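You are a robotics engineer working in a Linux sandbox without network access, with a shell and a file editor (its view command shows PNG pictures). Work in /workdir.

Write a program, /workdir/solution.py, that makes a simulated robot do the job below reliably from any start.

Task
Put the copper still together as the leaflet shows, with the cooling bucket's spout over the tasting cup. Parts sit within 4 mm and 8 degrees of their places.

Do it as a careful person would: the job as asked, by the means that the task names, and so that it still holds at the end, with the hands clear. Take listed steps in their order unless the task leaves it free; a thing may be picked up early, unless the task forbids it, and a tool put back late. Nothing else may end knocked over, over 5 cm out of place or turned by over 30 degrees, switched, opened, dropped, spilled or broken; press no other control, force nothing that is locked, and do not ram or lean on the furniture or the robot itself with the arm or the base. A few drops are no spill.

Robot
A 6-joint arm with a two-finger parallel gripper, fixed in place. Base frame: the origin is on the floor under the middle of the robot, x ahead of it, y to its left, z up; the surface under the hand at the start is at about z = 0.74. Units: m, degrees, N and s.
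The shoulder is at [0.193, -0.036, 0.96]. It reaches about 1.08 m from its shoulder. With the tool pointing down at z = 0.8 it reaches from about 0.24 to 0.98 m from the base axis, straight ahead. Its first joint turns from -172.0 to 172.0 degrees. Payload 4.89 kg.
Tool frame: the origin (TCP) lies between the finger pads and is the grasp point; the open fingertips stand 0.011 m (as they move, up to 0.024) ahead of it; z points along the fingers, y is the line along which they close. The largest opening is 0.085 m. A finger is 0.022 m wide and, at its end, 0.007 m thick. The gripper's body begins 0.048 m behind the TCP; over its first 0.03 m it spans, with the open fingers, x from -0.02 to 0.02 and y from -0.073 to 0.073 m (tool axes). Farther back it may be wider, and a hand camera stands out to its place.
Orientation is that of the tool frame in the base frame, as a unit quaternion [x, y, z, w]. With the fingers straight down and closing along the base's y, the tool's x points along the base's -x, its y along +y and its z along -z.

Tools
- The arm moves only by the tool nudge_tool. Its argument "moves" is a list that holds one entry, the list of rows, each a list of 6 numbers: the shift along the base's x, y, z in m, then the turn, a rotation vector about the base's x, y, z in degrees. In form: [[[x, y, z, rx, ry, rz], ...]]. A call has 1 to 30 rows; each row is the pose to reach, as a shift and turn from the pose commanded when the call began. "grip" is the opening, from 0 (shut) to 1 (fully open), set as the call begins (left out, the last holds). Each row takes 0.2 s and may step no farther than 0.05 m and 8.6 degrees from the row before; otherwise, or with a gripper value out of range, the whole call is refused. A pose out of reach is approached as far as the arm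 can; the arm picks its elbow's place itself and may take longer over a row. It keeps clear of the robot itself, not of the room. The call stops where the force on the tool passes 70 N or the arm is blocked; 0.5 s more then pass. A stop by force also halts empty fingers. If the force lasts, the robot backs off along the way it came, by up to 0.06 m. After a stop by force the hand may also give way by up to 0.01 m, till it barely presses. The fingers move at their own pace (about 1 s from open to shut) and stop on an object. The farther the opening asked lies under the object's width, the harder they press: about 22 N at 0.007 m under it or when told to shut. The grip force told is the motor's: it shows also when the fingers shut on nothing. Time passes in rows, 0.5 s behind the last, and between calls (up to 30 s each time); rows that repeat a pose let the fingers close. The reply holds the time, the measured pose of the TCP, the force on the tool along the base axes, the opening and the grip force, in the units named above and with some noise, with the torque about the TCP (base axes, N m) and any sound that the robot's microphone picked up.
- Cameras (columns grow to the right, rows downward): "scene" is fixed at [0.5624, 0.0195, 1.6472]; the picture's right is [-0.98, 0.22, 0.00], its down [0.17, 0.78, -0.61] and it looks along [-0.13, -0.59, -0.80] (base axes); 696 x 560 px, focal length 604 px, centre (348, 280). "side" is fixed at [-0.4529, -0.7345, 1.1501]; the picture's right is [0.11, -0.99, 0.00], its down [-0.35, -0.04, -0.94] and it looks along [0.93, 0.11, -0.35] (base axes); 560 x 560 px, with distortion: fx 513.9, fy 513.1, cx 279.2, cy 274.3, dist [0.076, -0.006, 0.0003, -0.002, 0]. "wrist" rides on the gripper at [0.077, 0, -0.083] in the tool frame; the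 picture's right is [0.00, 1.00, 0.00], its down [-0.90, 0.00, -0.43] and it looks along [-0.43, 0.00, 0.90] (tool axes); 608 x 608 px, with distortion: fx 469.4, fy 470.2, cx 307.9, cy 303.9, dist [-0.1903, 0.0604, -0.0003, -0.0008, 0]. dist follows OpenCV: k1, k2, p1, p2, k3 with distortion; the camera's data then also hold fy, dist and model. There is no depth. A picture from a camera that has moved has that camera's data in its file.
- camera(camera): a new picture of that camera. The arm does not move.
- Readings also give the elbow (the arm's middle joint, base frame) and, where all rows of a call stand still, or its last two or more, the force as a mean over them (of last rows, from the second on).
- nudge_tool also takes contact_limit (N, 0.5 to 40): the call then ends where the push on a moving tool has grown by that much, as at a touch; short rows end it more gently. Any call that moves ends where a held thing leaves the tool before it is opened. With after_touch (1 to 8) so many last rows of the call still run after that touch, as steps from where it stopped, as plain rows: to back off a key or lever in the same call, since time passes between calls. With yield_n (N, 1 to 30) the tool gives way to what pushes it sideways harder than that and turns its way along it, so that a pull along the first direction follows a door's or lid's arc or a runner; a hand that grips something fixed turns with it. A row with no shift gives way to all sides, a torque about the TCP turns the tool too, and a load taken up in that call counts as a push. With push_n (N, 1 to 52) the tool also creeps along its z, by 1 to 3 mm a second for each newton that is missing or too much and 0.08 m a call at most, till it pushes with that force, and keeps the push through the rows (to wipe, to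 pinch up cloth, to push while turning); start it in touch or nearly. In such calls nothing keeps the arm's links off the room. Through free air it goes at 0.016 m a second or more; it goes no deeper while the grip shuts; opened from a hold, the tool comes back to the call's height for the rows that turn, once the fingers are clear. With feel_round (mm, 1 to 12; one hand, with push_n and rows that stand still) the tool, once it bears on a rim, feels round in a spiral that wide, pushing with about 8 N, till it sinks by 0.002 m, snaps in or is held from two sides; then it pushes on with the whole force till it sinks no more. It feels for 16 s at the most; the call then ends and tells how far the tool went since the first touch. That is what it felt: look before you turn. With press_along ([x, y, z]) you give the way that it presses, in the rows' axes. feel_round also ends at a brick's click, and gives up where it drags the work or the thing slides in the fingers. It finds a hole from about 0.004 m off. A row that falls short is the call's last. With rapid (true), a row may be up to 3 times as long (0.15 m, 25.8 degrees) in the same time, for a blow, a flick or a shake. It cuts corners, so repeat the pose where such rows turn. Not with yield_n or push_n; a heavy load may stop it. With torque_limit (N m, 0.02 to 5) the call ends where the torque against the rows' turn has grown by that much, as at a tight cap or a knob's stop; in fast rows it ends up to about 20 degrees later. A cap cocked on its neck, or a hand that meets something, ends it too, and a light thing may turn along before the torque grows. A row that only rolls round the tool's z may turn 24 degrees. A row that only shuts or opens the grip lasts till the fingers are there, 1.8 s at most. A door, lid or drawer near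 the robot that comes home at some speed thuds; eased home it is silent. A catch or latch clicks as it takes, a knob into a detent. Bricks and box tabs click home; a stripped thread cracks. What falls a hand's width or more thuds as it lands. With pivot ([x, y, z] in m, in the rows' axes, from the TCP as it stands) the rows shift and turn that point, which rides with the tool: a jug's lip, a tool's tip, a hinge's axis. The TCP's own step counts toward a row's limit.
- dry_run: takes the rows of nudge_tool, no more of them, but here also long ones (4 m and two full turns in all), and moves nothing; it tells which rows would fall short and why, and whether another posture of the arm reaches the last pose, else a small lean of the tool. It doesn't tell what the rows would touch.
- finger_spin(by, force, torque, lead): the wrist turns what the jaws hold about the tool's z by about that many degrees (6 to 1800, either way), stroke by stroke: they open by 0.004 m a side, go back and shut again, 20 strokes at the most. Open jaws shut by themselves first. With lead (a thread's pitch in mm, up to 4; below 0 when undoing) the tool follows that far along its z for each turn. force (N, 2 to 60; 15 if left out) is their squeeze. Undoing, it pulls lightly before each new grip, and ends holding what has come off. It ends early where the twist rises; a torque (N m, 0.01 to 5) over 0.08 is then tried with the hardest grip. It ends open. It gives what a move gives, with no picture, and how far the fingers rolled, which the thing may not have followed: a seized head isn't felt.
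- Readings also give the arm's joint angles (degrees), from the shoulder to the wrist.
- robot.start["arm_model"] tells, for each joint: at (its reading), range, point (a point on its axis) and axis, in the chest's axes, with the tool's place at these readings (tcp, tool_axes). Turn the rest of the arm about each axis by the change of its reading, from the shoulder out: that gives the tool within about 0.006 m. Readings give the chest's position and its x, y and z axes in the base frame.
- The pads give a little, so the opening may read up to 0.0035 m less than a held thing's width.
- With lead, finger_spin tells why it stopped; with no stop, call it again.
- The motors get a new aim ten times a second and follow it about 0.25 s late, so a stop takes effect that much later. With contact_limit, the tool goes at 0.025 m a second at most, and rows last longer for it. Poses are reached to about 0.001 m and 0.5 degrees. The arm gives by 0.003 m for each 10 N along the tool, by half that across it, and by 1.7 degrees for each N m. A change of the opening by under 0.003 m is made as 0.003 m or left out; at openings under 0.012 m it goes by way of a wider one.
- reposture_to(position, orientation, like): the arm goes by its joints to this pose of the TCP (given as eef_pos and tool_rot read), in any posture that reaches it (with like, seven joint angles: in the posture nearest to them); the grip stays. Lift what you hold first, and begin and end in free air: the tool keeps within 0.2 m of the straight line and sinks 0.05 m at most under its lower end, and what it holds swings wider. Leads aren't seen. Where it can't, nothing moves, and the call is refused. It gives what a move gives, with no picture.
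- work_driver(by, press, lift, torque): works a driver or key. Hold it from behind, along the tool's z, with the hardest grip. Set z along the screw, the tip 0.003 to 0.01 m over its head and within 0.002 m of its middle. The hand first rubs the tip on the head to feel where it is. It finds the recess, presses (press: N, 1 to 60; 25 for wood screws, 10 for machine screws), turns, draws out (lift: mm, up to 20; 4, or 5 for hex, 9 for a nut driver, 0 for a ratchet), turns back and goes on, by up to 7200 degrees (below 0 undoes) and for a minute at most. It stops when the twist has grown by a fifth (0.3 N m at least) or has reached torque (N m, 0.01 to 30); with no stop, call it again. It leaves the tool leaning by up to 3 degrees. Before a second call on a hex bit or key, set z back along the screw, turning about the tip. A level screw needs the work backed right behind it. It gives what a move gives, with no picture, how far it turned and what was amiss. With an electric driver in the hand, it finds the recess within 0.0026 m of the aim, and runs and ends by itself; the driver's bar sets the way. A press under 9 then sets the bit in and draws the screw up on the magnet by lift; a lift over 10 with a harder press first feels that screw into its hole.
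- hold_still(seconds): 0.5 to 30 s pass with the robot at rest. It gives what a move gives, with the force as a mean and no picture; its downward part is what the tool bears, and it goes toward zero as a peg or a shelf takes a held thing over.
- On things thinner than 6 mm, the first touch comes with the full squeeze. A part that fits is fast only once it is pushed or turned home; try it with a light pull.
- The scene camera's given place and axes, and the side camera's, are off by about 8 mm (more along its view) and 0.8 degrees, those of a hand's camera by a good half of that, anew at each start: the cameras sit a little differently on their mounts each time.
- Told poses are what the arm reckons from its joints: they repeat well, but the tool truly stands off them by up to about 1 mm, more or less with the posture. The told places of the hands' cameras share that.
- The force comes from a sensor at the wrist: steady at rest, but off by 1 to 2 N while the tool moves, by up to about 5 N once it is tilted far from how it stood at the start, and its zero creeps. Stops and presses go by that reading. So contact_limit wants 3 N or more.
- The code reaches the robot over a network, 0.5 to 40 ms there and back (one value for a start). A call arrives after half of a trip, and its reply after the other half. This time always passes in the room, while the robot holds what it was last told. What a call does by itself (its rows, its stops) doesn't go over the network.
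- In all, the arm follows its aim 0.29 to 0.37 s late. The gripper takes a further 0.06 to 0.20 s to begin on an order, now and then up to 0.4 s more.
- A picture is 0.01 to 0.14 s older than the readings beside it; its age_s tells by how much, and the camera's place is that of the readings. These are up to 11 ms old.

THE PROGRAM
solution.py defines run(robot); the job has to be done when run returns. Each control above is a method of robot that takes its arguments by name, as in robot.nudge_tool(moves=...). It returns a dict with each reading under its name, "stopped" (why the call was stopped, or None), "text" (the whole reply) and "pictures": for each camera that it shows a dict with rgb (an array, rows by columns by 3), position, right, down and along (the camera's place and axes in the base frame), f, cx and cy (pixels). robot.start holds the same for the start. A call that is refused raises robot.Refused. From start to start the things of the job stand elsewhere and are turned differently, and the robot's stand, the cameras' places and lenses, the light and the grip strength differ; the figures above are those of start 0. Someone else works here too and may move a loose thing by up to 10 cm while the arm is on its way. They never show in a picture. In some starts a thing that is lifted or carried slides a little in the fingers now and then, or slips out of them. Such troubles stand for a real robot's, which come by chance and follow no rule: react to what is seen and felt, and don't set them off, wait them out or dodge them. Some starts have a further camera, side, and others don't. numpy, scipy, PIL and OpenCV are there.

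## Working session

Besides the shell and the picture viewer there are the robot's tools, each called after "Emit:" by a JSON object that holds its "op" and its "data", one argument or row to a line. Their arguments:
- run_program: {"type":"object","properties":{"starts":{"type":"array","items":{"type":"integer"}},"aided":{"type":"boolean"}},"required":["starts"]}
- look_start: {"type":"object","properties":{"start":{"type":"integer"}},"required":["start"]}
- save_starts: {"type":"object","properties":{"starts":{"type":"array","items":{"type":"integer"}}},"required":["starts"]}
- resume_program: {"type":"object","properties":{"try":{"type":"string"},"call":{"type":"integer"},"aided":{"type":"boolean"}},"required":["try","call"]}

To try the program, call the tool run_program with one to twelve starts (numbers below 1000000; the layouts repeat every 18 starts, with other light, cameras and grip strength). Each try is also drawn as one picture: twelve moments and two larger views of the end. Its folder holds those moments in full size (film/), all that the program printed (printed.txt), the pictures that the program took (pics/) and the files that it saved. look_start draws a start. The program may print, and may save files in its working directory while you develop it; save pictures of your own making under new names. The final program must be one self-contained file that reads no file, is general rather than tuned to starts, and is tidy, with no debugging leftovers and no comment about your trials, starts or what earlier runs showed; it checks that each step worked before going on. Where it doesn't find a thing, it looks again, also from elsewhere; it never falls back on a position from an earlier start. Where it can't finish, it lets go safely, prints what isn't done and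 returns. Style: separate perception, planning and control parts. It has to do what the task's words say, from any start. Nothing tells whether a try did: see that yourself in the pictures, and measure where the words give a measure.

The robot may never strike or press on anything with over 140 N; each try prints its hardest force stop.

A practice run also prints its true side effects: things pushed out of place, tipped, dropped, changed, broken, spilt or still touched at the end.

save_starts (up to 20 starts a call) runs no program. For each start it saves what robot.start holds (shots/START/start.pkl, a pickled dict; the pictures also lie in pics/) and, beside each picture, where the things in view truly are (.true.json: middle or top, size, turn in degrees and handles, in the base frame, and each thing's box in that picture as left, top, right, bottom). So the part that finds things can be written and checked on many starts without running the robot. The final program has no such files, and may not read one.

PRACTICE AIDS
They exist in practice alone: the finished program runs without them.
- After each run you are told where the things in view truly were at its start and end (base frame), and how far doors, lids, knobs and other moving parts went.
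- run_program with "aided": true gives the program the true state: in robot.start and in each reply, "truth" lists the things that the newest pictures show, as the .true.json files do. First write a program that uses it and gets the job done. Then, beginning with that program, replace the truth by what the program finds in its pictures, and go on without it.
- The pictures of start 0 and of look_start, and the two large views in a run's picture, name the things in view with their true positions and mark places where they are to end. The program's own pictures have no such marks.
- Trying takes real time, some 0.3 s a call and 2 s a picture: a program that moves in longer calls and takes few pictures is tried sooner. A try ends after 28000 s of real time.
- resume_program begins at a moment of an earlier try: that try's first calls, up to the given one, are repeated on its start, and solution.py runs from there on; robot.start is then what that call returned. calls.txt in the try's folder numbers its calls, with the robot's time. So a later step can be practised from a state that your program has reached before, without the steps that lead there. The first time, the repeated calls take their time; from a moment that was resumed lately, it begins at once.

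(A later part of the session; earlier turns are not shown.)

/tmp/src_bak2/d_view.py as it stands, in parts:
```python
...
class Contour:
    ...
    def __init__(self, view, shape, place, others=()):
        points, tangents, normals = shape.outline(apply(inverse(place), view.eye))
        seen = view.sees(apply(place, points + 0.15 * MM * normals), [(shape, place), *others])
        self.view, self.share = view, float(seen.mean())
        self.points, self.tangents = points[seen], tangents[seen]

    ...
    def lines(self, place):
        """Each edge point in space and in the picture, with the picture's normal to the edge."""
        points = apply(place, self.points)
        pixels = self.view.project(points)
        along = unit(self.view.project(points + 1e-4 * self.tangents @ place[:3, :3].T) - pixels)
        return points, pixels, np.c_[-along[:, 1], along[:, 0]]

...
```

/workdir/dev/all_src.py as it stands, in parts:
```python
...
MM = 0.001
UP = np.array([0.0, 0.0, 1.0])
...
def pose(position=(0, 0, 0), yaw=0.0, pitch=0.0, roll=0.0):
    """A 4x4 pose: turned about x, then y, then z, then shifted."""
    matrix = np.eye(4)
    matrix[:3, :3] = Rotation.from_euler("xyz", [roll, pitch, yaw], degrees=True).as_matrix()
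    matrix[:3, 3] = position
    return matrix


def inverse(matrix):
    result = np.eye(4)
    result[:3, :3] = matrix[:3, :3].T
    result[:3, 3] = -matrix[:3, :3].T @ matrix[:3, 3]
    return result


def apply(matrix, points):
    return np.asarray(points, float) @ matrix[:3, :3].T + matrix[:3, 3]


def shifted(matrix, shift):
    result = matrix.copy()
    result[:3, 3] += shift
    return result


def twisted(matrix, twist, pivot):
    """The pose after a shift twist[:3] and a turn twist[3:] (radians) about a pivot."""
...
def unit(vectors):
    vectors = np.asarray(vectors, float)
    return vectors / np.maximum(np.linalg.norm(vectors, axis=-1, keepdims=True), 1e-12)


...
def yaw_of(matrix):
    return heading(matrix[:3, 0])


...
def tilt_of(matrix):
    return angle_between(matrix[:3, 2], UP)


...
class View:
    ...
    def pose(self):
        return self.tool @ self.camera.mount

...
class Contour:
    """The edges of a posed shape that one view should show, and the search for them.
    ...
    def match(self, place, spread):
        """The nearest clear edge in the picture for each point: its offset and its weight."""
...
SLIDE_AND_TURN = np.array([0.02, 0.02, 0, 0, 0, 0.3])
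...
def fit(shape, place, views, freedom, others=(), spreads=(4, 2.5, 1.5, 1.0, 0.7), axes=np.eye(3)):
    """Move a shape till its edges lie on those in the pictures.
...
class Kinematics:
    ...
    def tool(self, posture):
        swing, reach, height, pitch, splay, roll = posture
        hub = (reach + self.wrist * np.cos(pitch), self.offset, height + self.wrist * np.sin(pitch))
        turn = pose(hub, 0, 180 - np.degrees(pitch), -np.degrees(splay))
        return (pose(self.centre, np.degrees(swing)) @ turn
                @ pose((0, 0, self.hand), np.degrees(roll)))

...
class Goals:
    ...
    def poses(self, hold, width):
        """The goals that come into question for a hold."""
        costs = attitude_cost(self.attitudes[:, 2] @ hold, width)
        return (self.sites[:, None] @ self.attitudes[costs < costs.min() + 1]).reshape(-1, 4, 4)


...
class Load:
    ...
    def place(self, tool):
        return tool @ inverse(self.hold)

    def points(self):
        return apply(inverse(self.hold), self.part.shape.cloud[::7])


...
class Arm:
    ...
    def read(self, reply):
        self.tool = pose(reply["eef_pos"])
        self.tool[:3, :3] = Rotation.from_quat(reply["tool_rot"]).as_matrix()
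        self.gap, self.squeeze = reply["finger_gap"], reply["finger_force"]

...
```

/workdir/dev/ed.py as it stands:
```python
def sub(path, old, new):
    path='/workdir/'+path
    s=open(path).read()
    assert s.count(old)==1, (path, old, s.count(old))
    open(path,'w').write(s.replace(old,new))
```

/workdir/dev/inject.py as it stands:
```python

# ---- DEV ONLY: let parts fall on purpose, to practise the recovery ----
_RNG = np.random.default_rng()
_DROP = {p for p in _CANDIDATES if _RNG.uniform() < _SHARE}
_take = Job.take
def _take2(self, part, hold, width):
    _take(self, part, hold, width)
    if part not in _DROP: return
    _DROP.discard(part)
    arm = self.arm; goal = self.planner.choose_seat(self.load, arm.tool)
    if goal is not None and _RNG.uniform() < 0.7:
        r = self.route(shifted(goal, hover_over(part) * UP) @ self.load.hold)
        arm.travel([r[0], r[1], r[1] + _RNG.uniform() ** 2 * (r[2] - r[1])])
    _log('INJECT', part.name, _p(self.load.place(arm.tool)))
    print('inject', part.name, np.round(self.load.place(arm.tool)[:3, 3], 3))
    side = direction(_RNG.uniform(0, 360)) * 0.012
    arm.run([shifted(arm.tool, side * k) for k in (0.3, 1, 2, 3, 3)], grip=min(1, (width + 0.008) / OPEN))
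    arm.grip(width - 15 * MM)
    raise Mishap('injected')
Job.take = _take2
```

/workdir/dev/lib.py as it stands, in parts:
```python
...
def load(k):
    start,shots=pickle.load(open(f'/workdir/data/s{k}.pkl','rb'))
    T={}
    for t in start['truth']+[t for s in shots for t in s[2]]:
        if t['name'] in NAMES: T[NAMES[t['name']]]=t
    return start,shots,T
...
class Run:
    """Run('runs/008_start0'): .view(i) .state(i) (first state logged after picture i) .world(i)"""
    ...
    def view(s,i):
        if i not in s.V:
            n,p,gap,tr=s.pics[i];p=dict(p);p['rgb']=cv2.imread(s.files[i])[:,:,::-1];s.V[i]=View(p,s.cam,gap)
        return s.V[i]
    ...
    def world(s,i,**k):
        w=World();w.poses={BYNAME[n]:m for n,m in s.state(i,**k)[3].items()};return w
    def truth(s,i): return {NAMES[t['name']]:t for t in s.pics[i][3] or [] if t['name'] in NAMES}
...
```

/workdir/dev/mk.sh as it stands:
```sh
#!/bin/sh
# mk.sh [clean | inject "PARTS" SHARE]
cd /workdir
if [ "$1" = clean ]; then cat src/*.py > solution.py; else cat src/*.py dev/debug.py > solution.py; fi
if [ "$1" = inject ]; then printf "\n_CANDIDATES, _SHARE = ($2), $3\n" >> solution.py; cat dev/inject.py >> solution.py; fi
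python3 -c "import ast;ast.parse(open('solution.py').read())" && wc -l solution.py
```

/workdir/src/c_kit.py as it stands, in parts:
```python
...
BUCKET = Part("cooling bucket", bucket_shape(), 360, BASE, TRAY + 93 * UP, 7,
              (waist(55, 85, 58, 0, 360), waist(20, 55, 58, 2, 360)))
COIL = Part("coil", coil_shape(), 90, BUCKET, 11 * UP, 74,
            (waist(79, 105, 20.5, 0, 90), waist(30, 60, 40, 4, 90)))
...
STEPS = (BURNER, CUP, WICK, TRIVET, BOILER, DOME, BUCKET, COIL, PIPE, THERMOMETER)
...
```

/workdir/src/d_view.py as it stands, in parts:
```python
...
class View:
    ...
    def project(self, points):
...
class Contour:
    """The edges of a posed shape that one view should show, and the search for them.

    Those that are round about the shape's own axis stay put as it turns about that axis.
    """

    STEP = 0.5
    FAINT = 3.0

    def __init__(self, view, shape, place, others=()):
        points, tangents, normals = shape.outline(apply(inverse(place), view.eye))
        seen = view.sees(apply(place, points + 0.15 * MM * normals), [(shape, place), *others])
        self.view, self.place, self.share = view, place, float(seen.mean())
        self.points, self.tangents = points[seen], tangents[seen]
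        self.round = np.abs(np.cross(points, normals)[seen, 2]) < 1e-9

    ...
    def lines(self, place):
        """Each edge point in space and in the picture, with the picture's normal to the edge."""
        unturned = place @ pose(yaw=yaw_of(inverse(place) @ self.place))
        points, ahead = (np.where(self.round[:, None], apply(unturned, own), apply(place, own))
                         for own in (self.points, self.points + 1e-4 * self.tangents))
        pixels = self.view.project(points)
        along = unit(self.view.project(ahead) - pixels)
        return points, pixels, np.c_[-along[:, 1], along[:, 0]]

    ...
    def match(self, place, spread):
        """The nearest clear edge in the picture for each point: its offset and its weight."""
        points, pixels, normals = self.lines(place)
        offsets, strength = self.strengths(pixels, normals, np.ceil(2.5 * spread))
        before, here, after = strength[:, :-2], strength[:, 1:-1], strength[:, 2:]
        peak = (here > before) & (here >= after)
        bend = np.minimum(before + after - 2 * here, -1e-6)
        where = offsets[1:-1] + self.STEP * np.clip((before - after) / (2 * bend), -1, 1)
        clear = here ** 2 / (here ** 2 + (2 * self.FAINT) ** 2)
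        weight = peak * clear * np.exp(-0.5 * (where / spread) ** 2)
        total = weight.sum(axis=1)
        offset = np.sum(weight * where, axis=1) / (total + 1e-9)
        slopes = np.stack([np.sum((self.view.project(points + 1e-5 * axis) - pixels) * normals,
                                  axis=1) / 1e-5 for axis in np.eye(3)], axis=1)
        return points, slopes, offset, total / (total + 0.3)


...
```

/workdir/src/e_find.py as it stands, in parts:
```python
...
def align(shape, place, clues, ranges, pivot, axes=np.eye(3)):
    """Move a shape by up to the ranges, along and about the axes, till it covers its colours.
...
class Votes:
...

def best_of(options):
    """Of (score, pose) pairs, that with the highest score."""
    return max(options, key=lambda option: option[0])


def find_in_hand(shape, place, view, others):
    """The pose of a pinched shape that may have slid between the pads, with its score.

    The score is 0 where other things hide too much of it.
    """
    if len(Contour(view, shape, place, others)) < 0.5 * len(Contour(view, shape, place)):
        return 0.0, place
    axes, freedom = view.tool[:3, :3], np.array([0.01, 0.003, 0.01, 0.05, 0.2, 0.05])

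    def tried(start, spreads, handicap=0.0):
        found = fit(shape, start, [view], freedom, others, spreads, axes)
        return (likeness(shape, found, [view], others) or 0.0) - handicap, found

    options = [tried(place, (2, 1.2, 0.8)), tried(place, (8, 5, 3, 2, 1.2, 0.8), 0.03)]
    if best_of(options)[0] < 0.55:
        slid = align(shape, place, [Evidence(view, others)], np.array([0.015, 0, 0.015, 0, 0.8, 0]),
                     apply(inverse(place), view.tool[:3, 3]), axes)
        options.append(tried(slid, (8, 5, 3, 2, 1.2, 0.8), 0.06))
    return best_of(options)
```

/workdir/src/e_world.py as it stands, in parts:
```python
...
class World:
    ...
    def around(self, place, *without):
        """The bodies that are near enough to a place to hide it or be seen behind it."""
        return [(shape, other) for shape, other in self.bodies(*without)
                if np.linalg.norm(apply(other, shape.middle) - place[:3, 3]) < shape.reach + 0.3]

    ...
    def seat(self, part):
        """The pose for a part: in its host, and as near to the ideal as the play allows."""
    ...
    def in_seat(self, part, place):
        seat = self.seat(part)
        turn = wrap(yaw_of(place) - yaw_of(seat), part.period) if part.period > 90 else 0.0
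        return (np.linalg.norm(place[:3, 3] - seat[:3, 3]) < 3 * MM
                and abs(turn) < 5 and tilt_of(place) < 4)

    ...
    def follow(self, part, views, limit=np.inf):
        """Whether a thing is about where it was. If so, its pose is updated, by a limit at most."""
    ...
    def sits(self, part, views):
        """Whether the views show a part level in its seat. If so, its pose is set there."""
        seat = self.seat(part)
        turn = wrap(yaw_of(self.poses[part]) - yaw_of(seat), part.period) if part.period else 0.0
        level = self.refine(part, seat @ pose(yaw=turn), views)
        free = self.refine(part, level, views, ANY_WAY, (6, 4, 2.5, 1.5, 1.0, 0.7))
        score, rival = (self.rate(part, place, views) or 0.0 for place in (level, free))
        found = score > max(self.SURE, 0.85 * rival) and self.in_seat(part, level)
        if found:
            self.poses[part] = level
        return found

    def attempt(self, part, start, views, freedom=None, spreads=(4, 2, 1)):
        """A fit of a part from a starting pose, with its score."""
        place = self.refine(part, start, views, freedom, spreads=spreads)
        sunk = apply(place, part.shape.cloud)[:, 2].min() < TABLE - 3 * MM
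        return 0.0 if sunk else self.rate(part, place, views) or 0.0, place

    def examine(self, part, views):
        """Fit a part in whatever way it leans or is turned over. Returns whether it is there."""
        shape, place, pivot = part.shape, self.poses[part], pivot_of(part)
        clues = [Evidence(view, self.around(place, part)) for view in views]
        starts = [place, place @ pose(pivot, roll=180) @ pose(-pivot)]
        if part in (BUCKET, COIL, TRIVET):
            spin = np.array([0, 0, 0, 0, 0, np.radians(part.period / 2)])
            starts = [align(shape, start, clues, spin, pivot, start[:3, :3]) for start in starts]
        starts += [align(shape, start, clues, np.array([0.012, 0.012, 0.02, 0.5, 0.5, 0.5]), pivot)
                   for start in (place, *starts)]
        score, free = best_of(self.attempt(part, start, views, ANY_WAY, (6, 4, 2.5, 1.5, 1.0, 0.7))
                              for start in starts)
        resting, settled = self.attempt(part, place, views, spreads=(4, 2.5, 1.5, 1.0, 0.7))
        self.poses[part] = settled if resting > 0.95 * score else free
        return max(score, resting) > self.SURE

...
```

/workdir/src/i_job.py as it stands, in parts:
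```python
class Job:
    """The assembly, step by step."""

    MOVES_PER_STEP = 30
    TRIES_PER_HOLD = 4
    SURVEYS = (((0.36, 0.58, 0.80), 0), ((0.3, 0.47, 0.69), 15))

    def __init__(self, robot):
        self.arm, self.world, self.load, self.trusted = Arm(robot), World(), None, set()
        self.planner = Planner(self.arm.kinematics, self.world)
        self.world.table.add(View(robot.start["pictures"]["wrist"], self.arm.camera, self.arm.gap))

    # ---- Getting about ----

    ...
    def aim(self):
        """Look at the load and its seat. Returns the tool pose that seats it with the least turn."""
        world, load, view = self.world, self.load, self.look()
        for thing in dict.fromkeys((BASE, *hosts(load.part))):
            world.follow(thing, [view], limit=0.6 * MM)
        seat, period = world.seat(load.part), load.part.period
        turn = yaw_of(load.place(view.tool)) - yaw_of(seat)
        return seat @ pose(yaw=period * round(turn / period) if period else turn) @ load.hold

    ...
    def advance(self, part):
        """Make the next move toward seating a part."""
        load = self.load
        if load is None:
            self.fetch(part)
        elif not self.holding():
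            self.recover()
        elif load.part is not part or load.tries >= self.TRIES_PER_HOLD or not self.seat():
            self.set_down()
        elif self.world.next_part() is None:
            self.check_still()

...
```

View /workdir/dev/o.png

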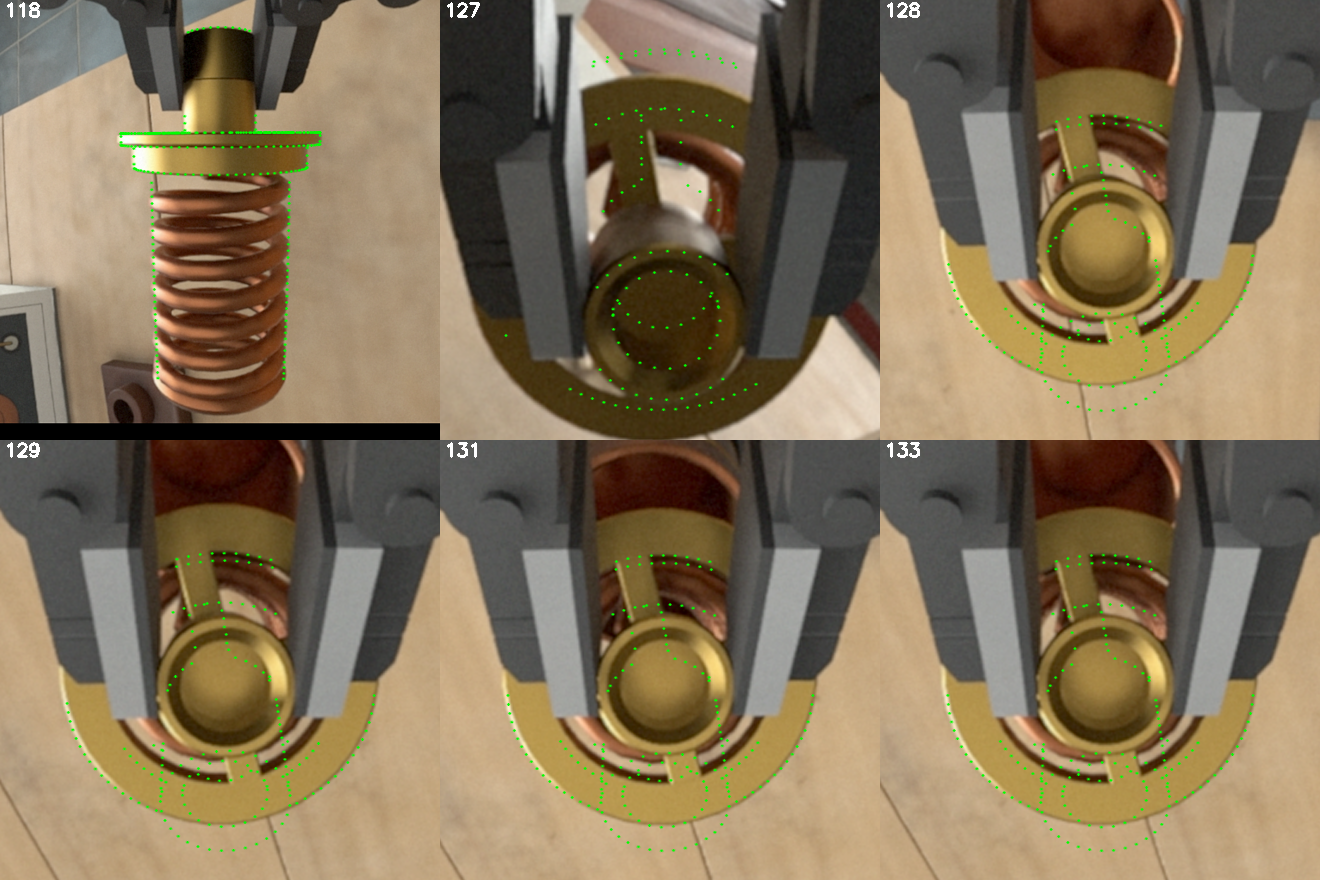

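```bash
cd /workdir && grep -A22 "fetch dome" runs/019_start20/log.txt | head -34 | cut -c1-230; python3 - <<'EOF'
exec(open('/workdir/dev/lib.py').read())
r=Run('019_start20')
for i in range(len(r.pics)):
    t=r.truth(i).get('dome')
    if t and i>140: print(i,t['centre'],t['tilt'])
EOF
grep -h "left the tool" runs/01[1379]*/log.txt | cut -c1-170
```

```text
[456 t873 c94] fetch dome
[456 t873 c94] choose_hold dome => dome w20 tool (934.2,-63.0,825.8 y174.6 t170.0) part (937.1,-63.3,740.0 y9.6 t0.0)
[456 t873 c94] take dome  
[456 t873 c94] reach_for dome  
[457 t879 c94]     nudge 19 [61.9, 66.6, -47.7, 11.7, 3.7, 55.8] {} -> [0.8549, -0.1341, 0.9904] F [0.1, -1.8, 0.2] M [0.25, 0.0, 0.03] g 0.0853 0.0 
[458 t883 c94]     nudge 19 [56.8, 73.2, -36.6, 2.6, -3.3, 58.0] {} -> [0.912, -0.061, 0.9543] F [0.0, -1.1, -0.1] M [0.16, -0.01, 0.03] g 0.0853 0.2 
[459 t883 c94]    cam 154
[459 t883 c94] follow dome  => True 0.881575034579391 dome (938.5,-63.4,740.0 y9.6 t0.0) err[1.5, 0.6, 0.0] truth(y-115.0 t0 z[0.74, 0.816])
[460 t885 c94]     nudge 3 [0.0, 0.0, 0.0, 0.0, 0.0, 0.0] {'grip': 0.38117647058823523} -> [0.9118, -0.0611, 0.9541] F [0.1, -1.0, -0.3] M [0.14, 0.01, 0.01] g 0.0327 0.1 
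[461 t888 c94]     nudge 9 [16.1, -1.3, -84.0, 0.2, 0.1, 0.1] {} -> [0.9278, -0.0618, 0.8695] F [0.4, -0.5, 0.3] M [0.08, 0.07, 0.02] g 0.0327 0.0 
[462 t888 c94]    cam 155
[462 t888 c94] follow dome  => True 0.8592606539600602 dome (939.0,-63.4,740.0 y9.6 t0.0) err[2.0, 0.6, 0.0] truth(y-115.0 t0 z[0.74, 0.816])
[463 t889 c94]     nudge 3 [0.9, -0.4, -4.4, -0.2, -0.1, 0.2] {} -> [0.9288, -0.063, 0.8656] F [0.4, -0.3, 0.5] M [0.05, 0.07, 0.02] g 0.0327 0.0 
[464 t893 c94]     nudge 15 [7.3, -0.1, -39.8, -0.2, -0.2, 0.2] {'contact_limit': 4} -> [0.936, -0.0628, 0.8255] F [0.3, -0.8, -0.1] M [0.11, 0.05, 0.02] g 0.0327 0.1 
[465 t895 c94]     nudge 3 [0.0, 0.0, 0.0, 0.0, 0.0, 0.0] {'grip': 0.06352941176470586} -> [0.936, -0.0629, 0.8256] F [0.6, -0.7, 0.2] M [0.04, 0.08, 0.0] g 0.0205 28.8 
[466 t898 c94]     nudge 12 [0.0, 0.0, 40.0, 0.0, 0.0, 0.0] {'contact_limit': 15} -> [0.9361, -0.0628, 0.8655] F [0.1, -0.4, -1.5] M [0.06, 0.01, -0.01] g 0.0205 29.0 
[467 t898 c94]    cam 156
[467 t898 c95] in hand 0.88
[467 t898 c95] look  => hold (-1.5,-0.3,84.1 y165.2 t169.6) part (938.0,-62.8,781.6 y9.7 t0.1) err[1.0, 1.3, 1.6] truth(y-114.0 t0 z[0.78, 0.856])
[467 t898 c95] seat 
[468 t901 c95]     nudge 8 [-0.0, 0.0, 120.0, 0.0, 0.0, -0.0] {} -> [0.936, -0.0629, 0.986] F [0.6, -0.7, -1.8] M [0.1, 0.08, 0.0] g 0.0205 28.4 
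[469 t903 c95]     nudge 18 [-177.2, -200.8, 50.3, 0.0, -0.1, -3.6] {} -> [0.8747, -0.1505, 1.0046] F [0.8, 0.0, -0.5] M [0.02, 0.13, -0.01] g 0.0051 0.0 stopped in row 8: the held thing left the tool; the commanded pose is now th
[469 t903 c95] seat raised Mishap('stopped in row 8: the held thing left the tool; the commanded pose is now the measured one') 
--
[541 t1076 c127] fetch dome
[541 t1076 c127] confirm dome
[542 t1076 c127]    cam 189
[543 t1088 c128]     nudge 25 [265.9, 3.8, -6.5, 7.7, -1.4, -8.9] {} -> [0.4741, -0.4417, 1.1037] F [0.0, -1.4, 0.0] M [0.19, -0.02, 0.02] g 0.0853 0.0 
[544 t1094 c128]     nudge 25 [286.1, 189.4, -2.9, 2.3, 3.2, -9.2] {} -> [0.7602, -0.2521, 1.1004] F [-0.1, -1.6, -0.6] M [0.23, -0.03, 0.01] g 0.0853 0.0 
[545 t1094 c128]    cam 190
[545 t1094 c128] follow still base  => True 0.9708446247670811 still ba (709.5,-305.8,740.0 y-129.0 t0.0) err[1.7, -0.0, -0.0] truth(y-129.0 t0 z[0.74, 0.84])
[546 t1100 c128]     nudge 24 [0.0, -8.5, -0.7, 3.7, 4.5, 90.1] {} -> [0.7603, -0.2607, 1.0996] F [0.2, -0.8, 0.0] M [0.12, 0.02, 0.02] g 0.0853 0.1 
[547 t1105 c128]     nudge 24 [-0.1, -8.9, 1.2, 4.3, -3.6, 90.1] {} -> [0.7602, -0.2698, 1.1008] F [0.3, -0.7, -0.2] M [0.1, 0.03, 0.0] g 0.0853 0.1 
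[548 t1105 c128]    cam 191
141 [0.937, -0.064, 0.778] 0
142 [0.937, -0.064, 0.778] 0
143 [0.937, -0.064, 0.778] 0
144 [0.937, -0.064, 0.778] 0
145 [0.937, -0.064, 0.778] 0
146 [0.937, -0.064, 0.778] 0
147 [0.937, -0.064, 0.778] 0
148 [0.937, -0.064, 0.778] 0
149 [0.937, -0.064, 0.778] 0
150 [0.937, -0.064, 0.778] 0
151 [0.937, -0.064, 0.778] 0
152 [0.937, -0.064, 0.778] 0
153 [0.937, -0.064, 0.778] 0
154 [0.937, -0.064, 0.778] 0
155 [0.937, -0.064, 0.778] 0
156 [0.937, -0.064, 0.818] 0
157 [1.764, 0.451, 0.029] 81
158 [1.764, 0.451, 0.029] 81
159 [1.764, 0.451, 0.029] 81
160 [1.764, 0.451, 0.029] 81
161 [1.764, 0.451, 0.029] 81
162 [1.764, 0.451, 0.029] 81
163 [1.764, 0.451, 0.029] 81
164 [1.764, 0.451, 0.029] 81
165 [1.764, 0.451, 0.029] 81
166 [1.764, 0.451, 0.029] 81
167 [1.764, 0.451, 0.029] 81
168 [1.764, 0.451, 0.029] 81
169 [1.764, 0.451, 0.029] 81
170 [1.764, 0.451, 0.029] 81
171 [1.764, 0.451, 0.029] 81
172 [1.764, 0.451, 0.029] 81
173 [1.764, 0.451, 0.029] 81
174 [1.764, 0.451, 0.029] 81
175 [1.764, 0.451, 0.029] 81
176 [1.764, 0.451, 0.029] 81
177 [1.764, 0.451, 0.029] 81
178 [1.764, 0.451, 0.029] 81
179 [1.764, 0.451, 0.029] 81
180 [1.764, 0.451, 0.029] 81
181 [1.764, 0.451, 0.029] 81
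182 [1.764, 0.451, 0.029] 81
183 [1.764, 0.451, 0.029] 81
184 [1.764, 0.451, 0.029] 81
185 [1.764, 0.451, 0.029] 81
186 [1.764, 0.451, 0.029] 81
187 [1.764, 0.451, 0.029] 81
188 [1.764, 0.451, 0.029] 81
189 [1.764, 0.451, 0.029] 81
190 [1.764, 0.451, 0.029] 81
191 [1.764, 0.451, 0.029] 81
192 [1.764, 0.451, 0.029] 81
193 [1.764, 0.451, 0.029] 81
194 [1.764, 0.451, 0.029] 81
195 [1.764, 0.451, 0.029] 81
196 [1.764, 0.451, 0.029] 81
197 [1.764, 0.451, 0.029] 81
198 [1.764, 0.451, 0.029] 81
199 [1.764, 0.451, 0.029] 81
200 [1.764, 0.451, 0.029] 81
201 [1.764, 0.451, 0.029] 81
202 [1.764, 0.451, 0.029] 81
203 [1.764, 0.451, 0.029] 81
204 [1.764, 0.451, 0.029] 81
205 [1.764, 0.451, 0.029] 81
206 [1.764, 0.451, 0.029] 81
207 [1.764, 0.451, 0.029] 81
208 [1.764, 0.451, 0.029] 81
209 [1.764, 0.451, 0.029] 81
210 [1.764, 0.451, 0.029] 81
211 [1.764, 0.451, 0.029] 81
212 [1.764, 0.451, 0.029] 81
213 [1.764, 0.451, 0.029] 81
214 [1.764, 0.451, 0.029] 81
215 [1.764, 0.451, 0.029] 81
216 [1.764, 0.451, 0.029] 81
217 [1.764, 0.451, 0.029] 81
218 [1.764, 0.451, 0.029] 81
219 [1.764, 0.451, 0.029] 81
220 [1.764, 0.451, 0.029] 81
221 [1.764, 0.451, 0.029] 81
222 [1.764, 0.451, 0.029] 81
223 [1.764, 0.451, 0.029] 81
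224 [1.764, 0.451, 0.029] 81
225 [1.764, 0.451, 0.029] 81
226 [1.764, 0.451, 0.029] 81
227 [1.764, 0.451, 0.029] 81
[225 t523 c97]     nudge 8 [0.0, -0.0, 120.0, -0.0, -0.0, 0.0] {} -> [0.3559, -0.2589, 0.944] F [0.4, -0.9, -0.8] M [0.11, 0.05, 0.02] g 0.0479 0.1 stopped in row 5: the 
[225 t523 c97] seat raised Mishap('stopped in row 5: the held thing left the tool; the commanded pose is now the measured one')
[197 t453 c70]     nudge 7 [0.0, -0.0, 100.0, -0.0, -0.0, -0.0] {} -> [0.9837, -0.3682, 0.9295] F [0.3, -2.0, -1.7] M [0.2, -0.08, 0.13] g 0.0115 0.1 stopped in row 4: th
[197 t453 c70] seat raised Mishap('stopped in row 4: the held thing left the tool; the commanded pose is now the measured one')
[197 t453 c70] fit_in raised Mishap('stopped in row 4: the held thing left the tool; the commanded pose is now the measured one')
[252 t571 c81]     nudge 21 [301.0, -186.3, 0.5, 0.3, -0.1, 47.6] {} -> [0.4404, -0.3339, 0.9705] F [0.4, -0.1, -0.6] M [-0.02, 0.06, 0.03] g 0.0484 0.0 stopped in row 8:
[252 t571 c81] seat raised Mishap('stopped in row 8: the held thing left the tool; the commanded pose is now the measured one')
[252 t571 c81] fit_in raised Mishap('stopped in row 8: the held thing left the tool; the commanded pose is now the measured one')
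[83 t249 c48]     nudge 12 [0.0, 0.0, 40.0, 0.0, 0.0, 0.0] {'contact_limit': 15} -> [0.7122, -0.059, 0.8147] F [-0.3, 0.1, -0.7] M [-0.03, -0.04, -0.01] g 0.0272 0.0 stop
[264 t645 c75]     nudge 12 [0.0, 0.0, 40.0, 0.0, 0.0, 0.0] {'contact_limit': 15} -> [0.8259, -0.1851, 0.848] F [-0.7, 0.2, -1.2] M [-0.05, -0.08, -0.03] g 0.0056 0.0 sto
[229 t502 c60]     nudge 6 [0.0, -0.0, 80.0, -0.0, -0.0, 0.0] {} -> [0.3033, -0.684, 0.9299] F [-0.9, 0.3, -0.2] M [-0.06, -0.12, 0.0] g 0.0424 0.0 stopped in row 6: the 
[229 t502 c60] seat raised Mishap('stopped in row 6: the held thing left the tool; the commanded pose is now the measured one') 
[316 t747 c83]     nudge 7 [-0.0, -0.0, 100.0, -0.0, 0.0, -0.0] {} -> [0.1444, -0.831, 0.9818] F [0.0, 0.6, -0.5] M [-0.09, 0.01, 0.0] g 0.0048 0.1 stopped in row 6: the 
[316 t747 c83] seat raised Mishap('stopped in row 6: the held thing left the tool; the commanded pose is now the measured one') 
[345 t822 c92]     nudge 12 [0.0, 0.0, 40.0, 0.0, 0.0, 0.0] {'contact_limit': 15} -> [0.0178, -0.9044, 0.8029] F [0.5, -0.4, 0.0] M [0.14, 0.02, -0.02] g 0.0048 0.0 stopp
[377 t906 c103]     nudge 13 [11.7, 32.1, 240.0, 0.0, 0.0, -0.0] {} -> [0.037, -0.8954, 1.0214] F [0.6, -0.3, 0.1] M [0.12, 0.03, -0.03] g 0.0056 0.1 stopped in row 9: th
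[377 t906 c103] seat raised Mishap('stopped in row 9: the held thing left the tool; the commanded pose is now the measured one') 
[469 t903 c95]     nudge 18 [-177.2, -200.8, 50.3, 0.0, -0.1, -3.6] {} -> [0.8747, -0.1505, 1.0046] F [0.8, 0.0, -0.5] M [0.02, 0.13, -0.01] g 0.0051 0.0 stopped in row 8
[469 t903 c95] seat raised Mishap('stopped in row 8: the held thing left the tool; the commanded pose is now the measured one') 
```

View /workdir/runs/019_start20/film.png

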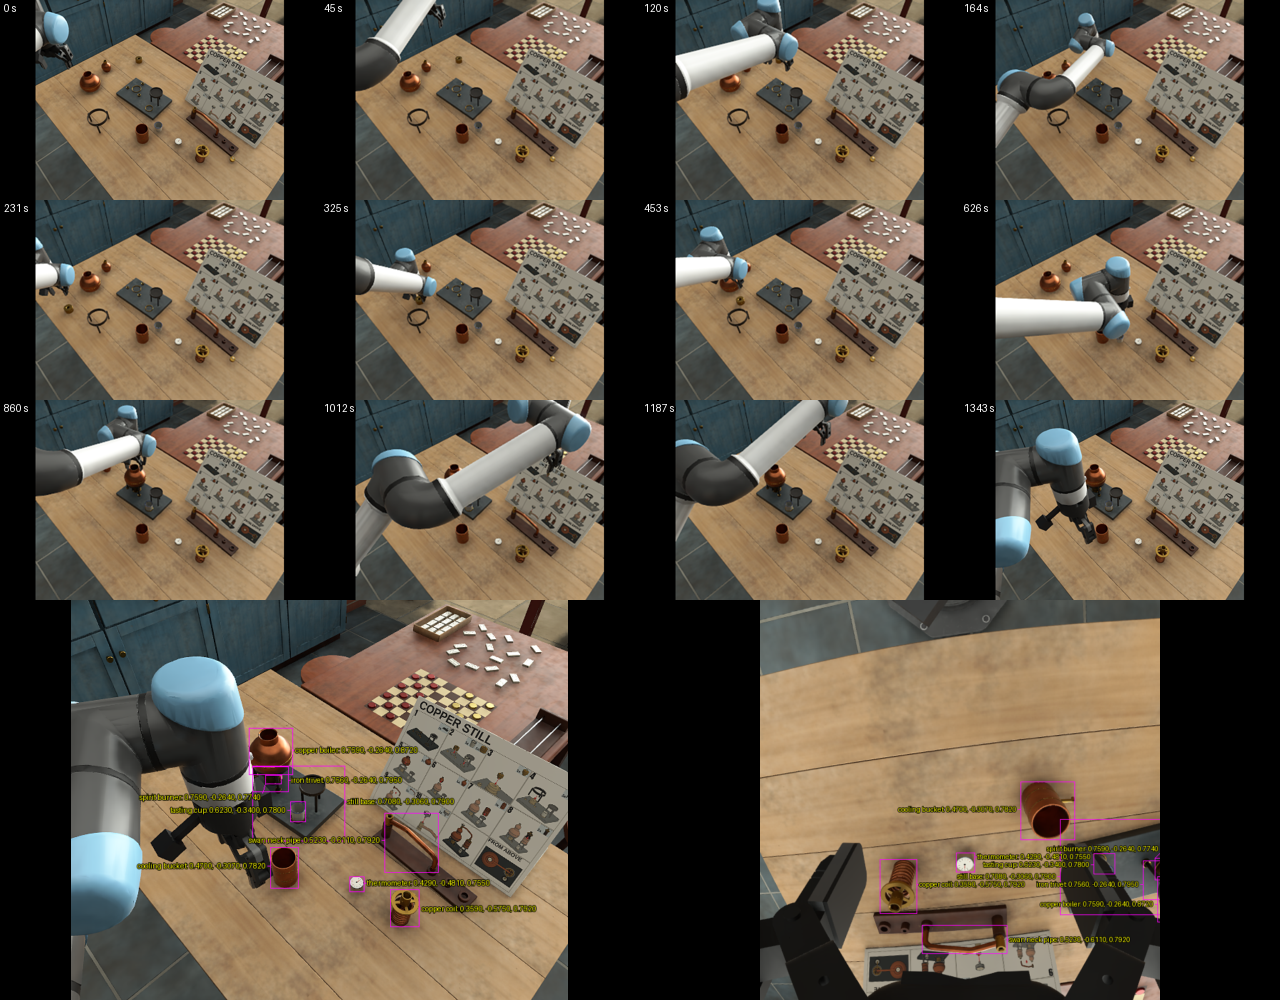

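```bash
cd /workdir && cat > /tmp/e4.py <<'EOF'
exec(open('/workdir/dev/ed.py').read())
F='src/e_find.py';W='src/e_world.py';J='src/i_job.py'
sub(F,'''def best_of(options):
''','''def shows_turn(shape, place, views, others):
    """Whether the views bear out the edges that tell how a shape is turned about its own axis."""
    contours = [Contour(view, shape, place, others) for view in views]
    weights = np.concatenate([[], *(c.match(place, 1.0)[3][~c.round] for c in contours if len(c))])
    return len(weights) > 15 and weights.mean() > 0.5


def best_of(options):
''')
sub(F,'''        options.append(tried(slid, (8, 5, 3, 2, 1.2, 0.8), 0.06))
    return best_of(options)
''','''        options.append(tried(slid, (8, 5, 3, 2, 1.2, 0.8), 0.06))
    if best_of(options)[0] < 0.4:
        pinch = apply(view.tool, 0.012 * UP)
        options += [tried(twisted(place, np.r_[0, 0, 0, angle * axes[:, 1]], pinch),
                          (8, 5, 3, 2, 1.2, 0.8), 0.1) for angle in np.linspace(-0.9, 0.9, 10)]
    return best_of(options)
''')
EOF
python3 /tmp/e4.py; cat > /tmp/t10.py <<'EOF'
exec(open('/workdir/dev/lib.py').read())
r=Run('019_start18');hold=[x for x in r.states if x[1]==128 and x[2]=='look'][0][4][1]
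for i in range(127,134):
    v=r.view(i);t0=time.time();s,pl=find_in_hand(COIL.shape,v.tool@inverse(hold),v,r.world(i).around(v.tool));hold=inverse(pl)@v.tool if s>0.2 else hold
    print(i,f'{s:.2f} {tilt_of(pl):.1f}',r.truth(i)['coil']['tilt'],f'{time.time()-t0:.1f}')
# spout
import re
for d in sorted(glob.glob('/workdir/runs/01[789]_start*')):
    L=open(d+'/log.txt').read().split('\n');r=Run(d)
    for k,l in enumerate(L):
        if 'confirm cooling bucket =>' in l:
            I=[]
            for m in L[k::-1]:
                if m.endswith('] confirm cooling bucket'): break
                I+=[int(x) for x in re.findall(r'cam (\d+)',m)]
            w=r.world(max(I),last=True);V=[r.view(i) for i in I];pl=w.poses[BUCKET];o=w.around(pl,BUCKET);out=[]
            for yaw in (0,4,8,15,30,60,120,180,-60):
                q=pl@pose(yaw=yaw);C=[Contour(v,BUCKET.shape,q,o) for v in V];ws=np.concatenate([[],*(c.match(q,1.0)[3][~c.round] for c in C if len(c))]);out.append(f'{len(ws)}:{ws.mean() if len(ws) else 0:.2f}')
            print(d[-11:],I,*out)
EOF
python3 /tmp/t10.py
```

```text
127 0.45 76.0 76 1.4
128 0.83 19.0 19 0.4
129 0.89 25.7 26 0.1
130 0.91 25.0 25 0.2
131 0.89 26.3 27 0.2
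132 0.87 26.5 27 0.2
133 0.88 26.7 27 0.1
017_start10 [107, 106] 67:0.66 67:0.28 66:0.27 65:0.06 63:0.11 44:0.09 35:0.13 37:0.16 62:0.05
/017_start7 [83, 82] 63:0.62 63:0.32 65:0.32 65:0.13 67:0.15 60:0.14 36:0.10 38:0.22 33:0.12
/017_start8 [87, 86] 53:0.67 51:0.35 46:0.28 39:0.17 34:0.08 33:0.05 46:0.10 35:0.23 67:0.09
/017_start9 [83, 82] 53:0.70 55:0.30 58:0.28 61:0.09 65:0.04 67:0.12 39:0.02 35:0.06 33:0.02
018_start12 [123, 122] 37:0.70 33:0.27 33:0.26 33:0.07 33:0.02 32:0.02 36:0.02 35:0.01 68:0.05
018_start13 [143, 142] 58:0.69 55:0.33 52:0.29 44:0.08 33:0.21 36:0.05 58:0.05 58:0.02 49:0.11
018_start14 [107, 106] 68:0.68 68:0.33 68:0.33 68:0.12 67:0.19 62:0.05 33:0.01 37:0.14 48:0.15
019_start16 [83, 82] 32:0.71 32:0.32 31:0.29 33:0.08 42:0.17 40:0.09 35:0.05 59:0.02 33:0.06
019_start17 [80, 79] 33:0.71 33:0.38 33:0.20 33:0.04 46:0.07 59:0.09 35:0.09 36:0.09 36:0.02
019_start18 [98, 97] 65:0.64 63:0.30 62:0.21 59:0.08 48:0.13 35:0.05 30:0.04 30:0.13 68:0.03
019_start19 [80, 79] 63:0.66 65:0.35 65:0.28 66:0.11 68:0.04 67:0.11 39:0.18 35:0.12 33:0.04
019_start21 [83, 82] 67:0.67 67:0.35 67:0.30 66:0.07 61:0.06 39:0.06 33:0.06 27:0.02 66:0.05
019_start22 [119, 118, 117, 116] 105:0.05 105:0.04 106:0.02 106:0.07 106:0.06 116:0.26 98:0.04 67:0.11 88:0.04
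```

```bash
cd /workdir && cat > /tmp/e5.py <<'EOF'
exec(open('/workdir/dev/ed.py').read())
F='src/e_find.py';W='src/e_world.py';J='src/i_job.py'
sub(F,'weights.mean() > 0.5','weights.mean() > 0.45')
sub(W,'''        found = score > max(self.SURE, 0.85 * rival) and self.in_seat(part, level)
''','''        found = score > max(self.SURE, 0.85 * rival) and self.in_seat(part, level) and (
            part is not BUCKET or shows_turn(part.shape, level, views, self.around(level, part)))
''')
sub(W,'''            starts = [align(shape, start, clues, spin, pivot, start[:3, :3]) for start in starts]
        starts += [''','''            starts = [align(shape, start, clues, spin, pivot, start[:3, :3]) for start in starts]
        resting, settled = best_of(self.attempt(part, start, views, spreads=(4, 2.5, 1.5, 1.0, 0.7))
                                   for start in (place, starts[0]))
        starts += [''')
sub(W,'''        resting, settled = self.attempt(part, place, views, spreads=(4, 2.5, 1.5, 1.0, 0.7))
''','')
sub(J,'''    TRIES_PER_HOLD = 4
''','''    AIMS = (0.0, -1.3 * MM, 1.3 * MM, 0.0)
''')
sub(J,'load.tries >= self.TRIES_PER_HOLD','load.tries == len(self.AIMS)')
sub(J,'''        """Look at the load and its seat. Returns the tool pose that seats it with the least turn."""
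''','''        """Look at the load and its seat. Returns the tool pose that seats it with the least turn.

        A picture tells least about lengths along its view, so further tries vary the aim that way.
        """
''')
sub(J,'''        turn = yaw_of(load.place(view.tool)) - yaw_of(seat)
''','''        seat = shifted(seat, self.AIMS[load.tries - 1] * unit((seat[:3, 3] - view.eye) * (1, 1, 0)))
        turn = yaw_of(load.place(view.tool)) - yaw_of(seat)
''')
EOF
python3 /tmp/e5.py; cat > /tmp/t11.py <<'EOF'
exec(open('/workdir/dev/lib.py').read())
r=Run('019_start22');w=r.world(119,last=True);w.seated=set(STEPS[:6]);V=[r.view(i) for i in range(116,120)]
print(yaw_of(w.poses[BUCKET]),w.sits(BUCKET,V),w.examine(BUCKET,V),yaw_of(w.poses[BUCKET]),tilt_of(w.poses[BUCKET]),w.in_seat(BUCKET,w.poses[BUCKET]))
r=Run('019_start15');w=r.world(73,last=True)
for i in range(74,82): print(w.follow(BUCKET,[r.view(i)]),round(yaw_of(w.poses[BUCKET]),1),end=' ')
EOF
python3 /tmp/t11.py; echo; python3 dev/a2.py -v | grep " pipe \| cup " | sed 's/\], \[/ | /g' | cut -d'|' -f1,4,6 | sort -k3,3 -s
```

```text
5.179850961959856 False True 57.08500099702595 0.0 False
True -31.5 True -40.4 True -45.8 True -59.9 True -52.9 True -59.4 True -71.4 True -64.6 
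017_start10 51 cup 0.56 [[-0.8, 0.6, -0.4 | 0.3, 0.9, 0.0 | 0.3, 0.9, 0.0]]
017_start7 35 cup 0.53 [[-1.2, 1.1, -0.8 | -0.2, 0.9, 0.0 | -0.2, 0.9, 0.0]]
017_start8 35 cup 0.00 [[-2.8, -0.3, 1.7 | 0.4, -1.0, 0.0 | 0.4, -1.0, 0.0]]
017_start9 35 cup 0.43 [[-1.7, 0.3, 0.4 | 0.0, -0.5, 0.0 | 0.0, -0.5, 0.0]]
018_start11 36 cup 0.00 [[-1.2, -0.7, 1.6 | 0.3, 0.4, 0.0 | 0.3, 0.4, 0.0]]
018_start12 43 cup 0.00 [[-1.6, -0.3, 1.9 | -0.1, 0.3, 0.0 | -0.1, 0.3, 0.0]]
018_start13 63 cup 0.37 [[1.5, 1.3, -0.6 | -0.2, 0.3, 0.0 | -0.2, 0.3, 0.0]]
018_start14 50 cup 0.55 [[-0.3, 1.3, -0.2 | -0.3, 0.8, 0.0 | -0.3, 0.8, 0.0]]
019_start15 34 cup 0.56 [[-1.1, 0.4, 0.2 | -1.4, 0.7, 0.0 | -1.4, 0.7, 0.0]]
019_start16 35 cup 0.00 [[-1.8, 0.2, 1.8 | 0.3, 0.4, 0.0 | 0.3, 0.4, 0.0]]
019_start17 32 cup 0.60 [[-0.6, 0.3, -0.4 | 0.8, -0.1, 0.0 | 0.8, -0.1, 0.0]]
019_start18 33 cup 0.55 [[-0.3, 0.7, 1.2 | 0.8, 0.6, 0.0 | 0.8, 0.6, 0.0]]
019_start19 32 cup 0.53 [[-0.2, 0.4, 0.1 | 0.2, 1.5, 0.0 | 0.2, 1.5, 0.0]]
019_start20 121 cup 0.55 [[0.8, 2.1, 0.3 | 1.5, 1.1, 0.0 | 1.5, 1.1, 0.0]]
019_start21 35 cup 0.76 [[-0.1, 0.2, -0.1 | -0.1, 1.0, 0.0 | -0.1, 1.0, 0.0]]
019_start22 44 cup 0.00 [[-1.7, 0.8, 1.9 | -0.3, 1.0, 0.0 | -0.3, 1.0, 0.0]]
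017_start10 122 pipe 0.80 [[1.1, 0.4, -0.0 | -2.4, -1.1, 0.0 | -0.8, 0.1, 0.2]]
017_start7 98 pipe 0.83 [[-0.5, 0.6, 1.0 | 0.7, 0.7, 0.0 | 0.6, 0.4, 0.2]]
017_start8 102 pipe 0.74 [[-0.9, -1.6, -0.1 | -1.0, -0.4, 0.0 | -0.4, -0.6, 0.2]]
017_start9 98 pipe 0.66 [[0.7, -0.5, -3.5 | -0.4, 1.0, 0.0 | 0.2, 0.3, 0.2]]
018_start12 153 pipe 0.77 [[1.5, -0.9, -1.0 | -0.8, -1.9, 0.0 | -0.2, -0.8, 0.2]]
018_start13 173 pipe 0.79 [[-1.7, 0.7, 5.9 | -0.8, -0.4, 0.0 | -0.3, -0.2, 0.2]]
018_start14 154 pipe 0.37 [[14.7, -5.4, -4.3 | 0.3, -0.1, 0.0 | -0.2, 0.1, 0.2]]
019_start16 98 pipe 0.84 [[0.8, 0.6, 0.6 | 0.0, -0.6, 0.0 | 0.3, 0.2, 0.2]]
019_start17 95 pipe 0.81 [[-1.7, -0.0, 1.3 | 0.2, 0.5, 0.0 | 0.5, -0.3, 0.2]]
019_start18 157 pipe 0.79 [[0.8, -0.3, -1.0 | -0.2, -1.9, 0.0 | 0.5, -0.5, 0.2]]
019_start19 95 pipe 0.65 [[-0.8, 1.3, 1.5 | -0.0, 0.2, 0.0 | 0.2, 1.2, 0.2]]
019_start21 98 pipe 0.80 [[0.1, -0.3, -1.2 | -1.2, -0.6, 0.0 | -0.5, 0.2, 0.2]]
019_start22 134 pipe 0.76 [[-0.5, 0.4, -0.4 | 0.1, -1.0, 0.0 | 0.3, 0.5, 0.2]]
```

```bash
cd /workdir && cat > /tmp/t11.py <<'EOF'
exec(open('/workdir/dev/lib.py').read())
r=Run('019_start15');w=r.world(73,last=True);pl=w.poses[BUCKET];print(yaw_of(pl))
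v=r.view(74)
for sp in (4,2.5,1.5,1,.7):
    c=Contour(v,BUCKET.shape,pl,w.around(pl,BUCKET));print(len(c),(~c.round).sum(),np.round(c.points[~c.round]*1e3).tolist()[:5])
    pl=fit(BUCKET.shape,pl,[v],SLIDE_AND_TURN,w.around(pl,BUCKET),(sp,));print(yaw_of(pl),pl[:3,3])
EOF
python3 /tmp/t11.py
```

```text
-11.848936162015654
504 0 []
-30.925932107318314 [ 0.36017366 -0.56301038  0.74      ]
503 0 []
-31.315387743780875 [ 0.36023605 -0.56297845  0.74      ]
503 0 []
-31.066688563422066 [ 0.36022286 -0.56314488  0.74      ]
503 0 []
-31.359463212612496 [ 0.36009786 -0.56321654  0.74      ]
503 0 []
-31.499140986760693 [ 0.359984   -0.56327266  0.74      ]
```

```bash
cd /workdir && cat > /tmp/e6.py <<'EOF'
exec(open('/workdir/dev/ed.py').read())
D='src/d_view.py'
sub(D,'''    Those that are round about the shape's own axis stay put as it turns about that axis.
''','''    Those that are round about the shape's own axis tell nothing of its turn about that axis.
''')
sub(D,'''        self.view, self.place, self.share = view, place, float(seen.mean())
''','''        self.view, self.share = view, float(seen.mean())
''')
sub(D,'''        unturned = place @ pose(yaw=yaw_of(inverse(place) @ self.place))
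        points, ahead = (np.where(self.round[:, None], apply(unturned, own), apply(place, own))
                         for own in (self.points, self.points + 1e-4 * self.tangents))
        pixels = self.view.project(points)
        along = unit(self.view.project(ahead) - pixels)
''','''        points = apply(place, self.points)
        pixels = self.view.project(points)
        along = unit(self.view.project(points + 1e-4 * self.tangents @ place[:3, :3].T) - pixels)
''')
sub(D,'''        return points, slopes, offset, total / (total + 0.3)
''','''        idle = unit(np.cross(UP, self.points)) @ place[:3, :3].T * self.round[:, None]
        slopes -= idle * np.sum(slopes * idle, axis=1, keepdims=True)
        return points, slopes, offset, total / (total + 0.3)
''')
EOF
python3 /tmp/e6.py; python3 /tmp/t11.py; cat > /tmp/t12.py <<'EOF'
exec(open('/workdir/dev/lib.py').read())
r=Run('019_start15');w=r.world(73,last=True)
for i in range(74,104): print(w.follow(BUCKET,[r.view(i)]),round(yaw_of(w.poses[BUCKET]),1),end=' ')
r=Run('019_start22');w=r.world(79,last=True);print(yaw_of(w.poses[BUCKET]))
for i in range(80,111): print(w.follow(BUCKET,[r.view(i)]),round(yaw_of(w.poses[BUCKET]),1),end=' ')
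EOF
python3 /tmp/t12.py
```

```text
-11.848936162015654
504 0 []
-12.02093715984134 [ 0.36022449 -0.56287201  0.74      ]
504 0 []
-12.02663255805085 [ 0.3602352  -0.56296473  0.74      ]
503 0 []
-12.031389151185333 [ 0.36022315 -0.56314095  0.74      ]
503 0 []
-12.011434634101455 [ 0.36010054 -0.5632167   0.74      ]
502 0 []
-11.99178532028952 [ 0.35998284 -0.56327713  0.74      ]
True -12.0 True -12.0 True -12.0 True -12.0 True -12.0 True -12.0 True -12.0 True -12.0 True -12.0 True -12.0 True -12.0 True -12.1 True -12.0 True -14.2 True -14.1 True -14.2 True -14.2 True -14.2 True -14.2 True -12.6 True -12.6 True -12.6 True -12.4 True -12.4 True -12.4 True -12.4 True -12.4 True -12.4 True -12.5 True -12.5 164.57605847513065
False 164.6 False 164.6 False 164.6 False 164.6 True 164.7 True 164.8 True 164.8 True 164.8 True 164.8 True 164.7 True 164.8 True 165.5 True 164.7 True 165.4 True 164.5 True 164.9 True 164.6 True 164.8 True 164.7 True 164.7 True 164.7 True 164.8 True 164.4 True 164.7 True 164.6 True 164.8 True 164.9 True 166.0 True 164.7 True 164.7 True 164.7 
```

```bash
cd /workdir; dev/mk.sh; df -h /workdir | tail -1; du -sh runs
```

```text
2358 solution.py
/dev/vda        252G  4.2G   77G   6% /
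2.2G	runs
```

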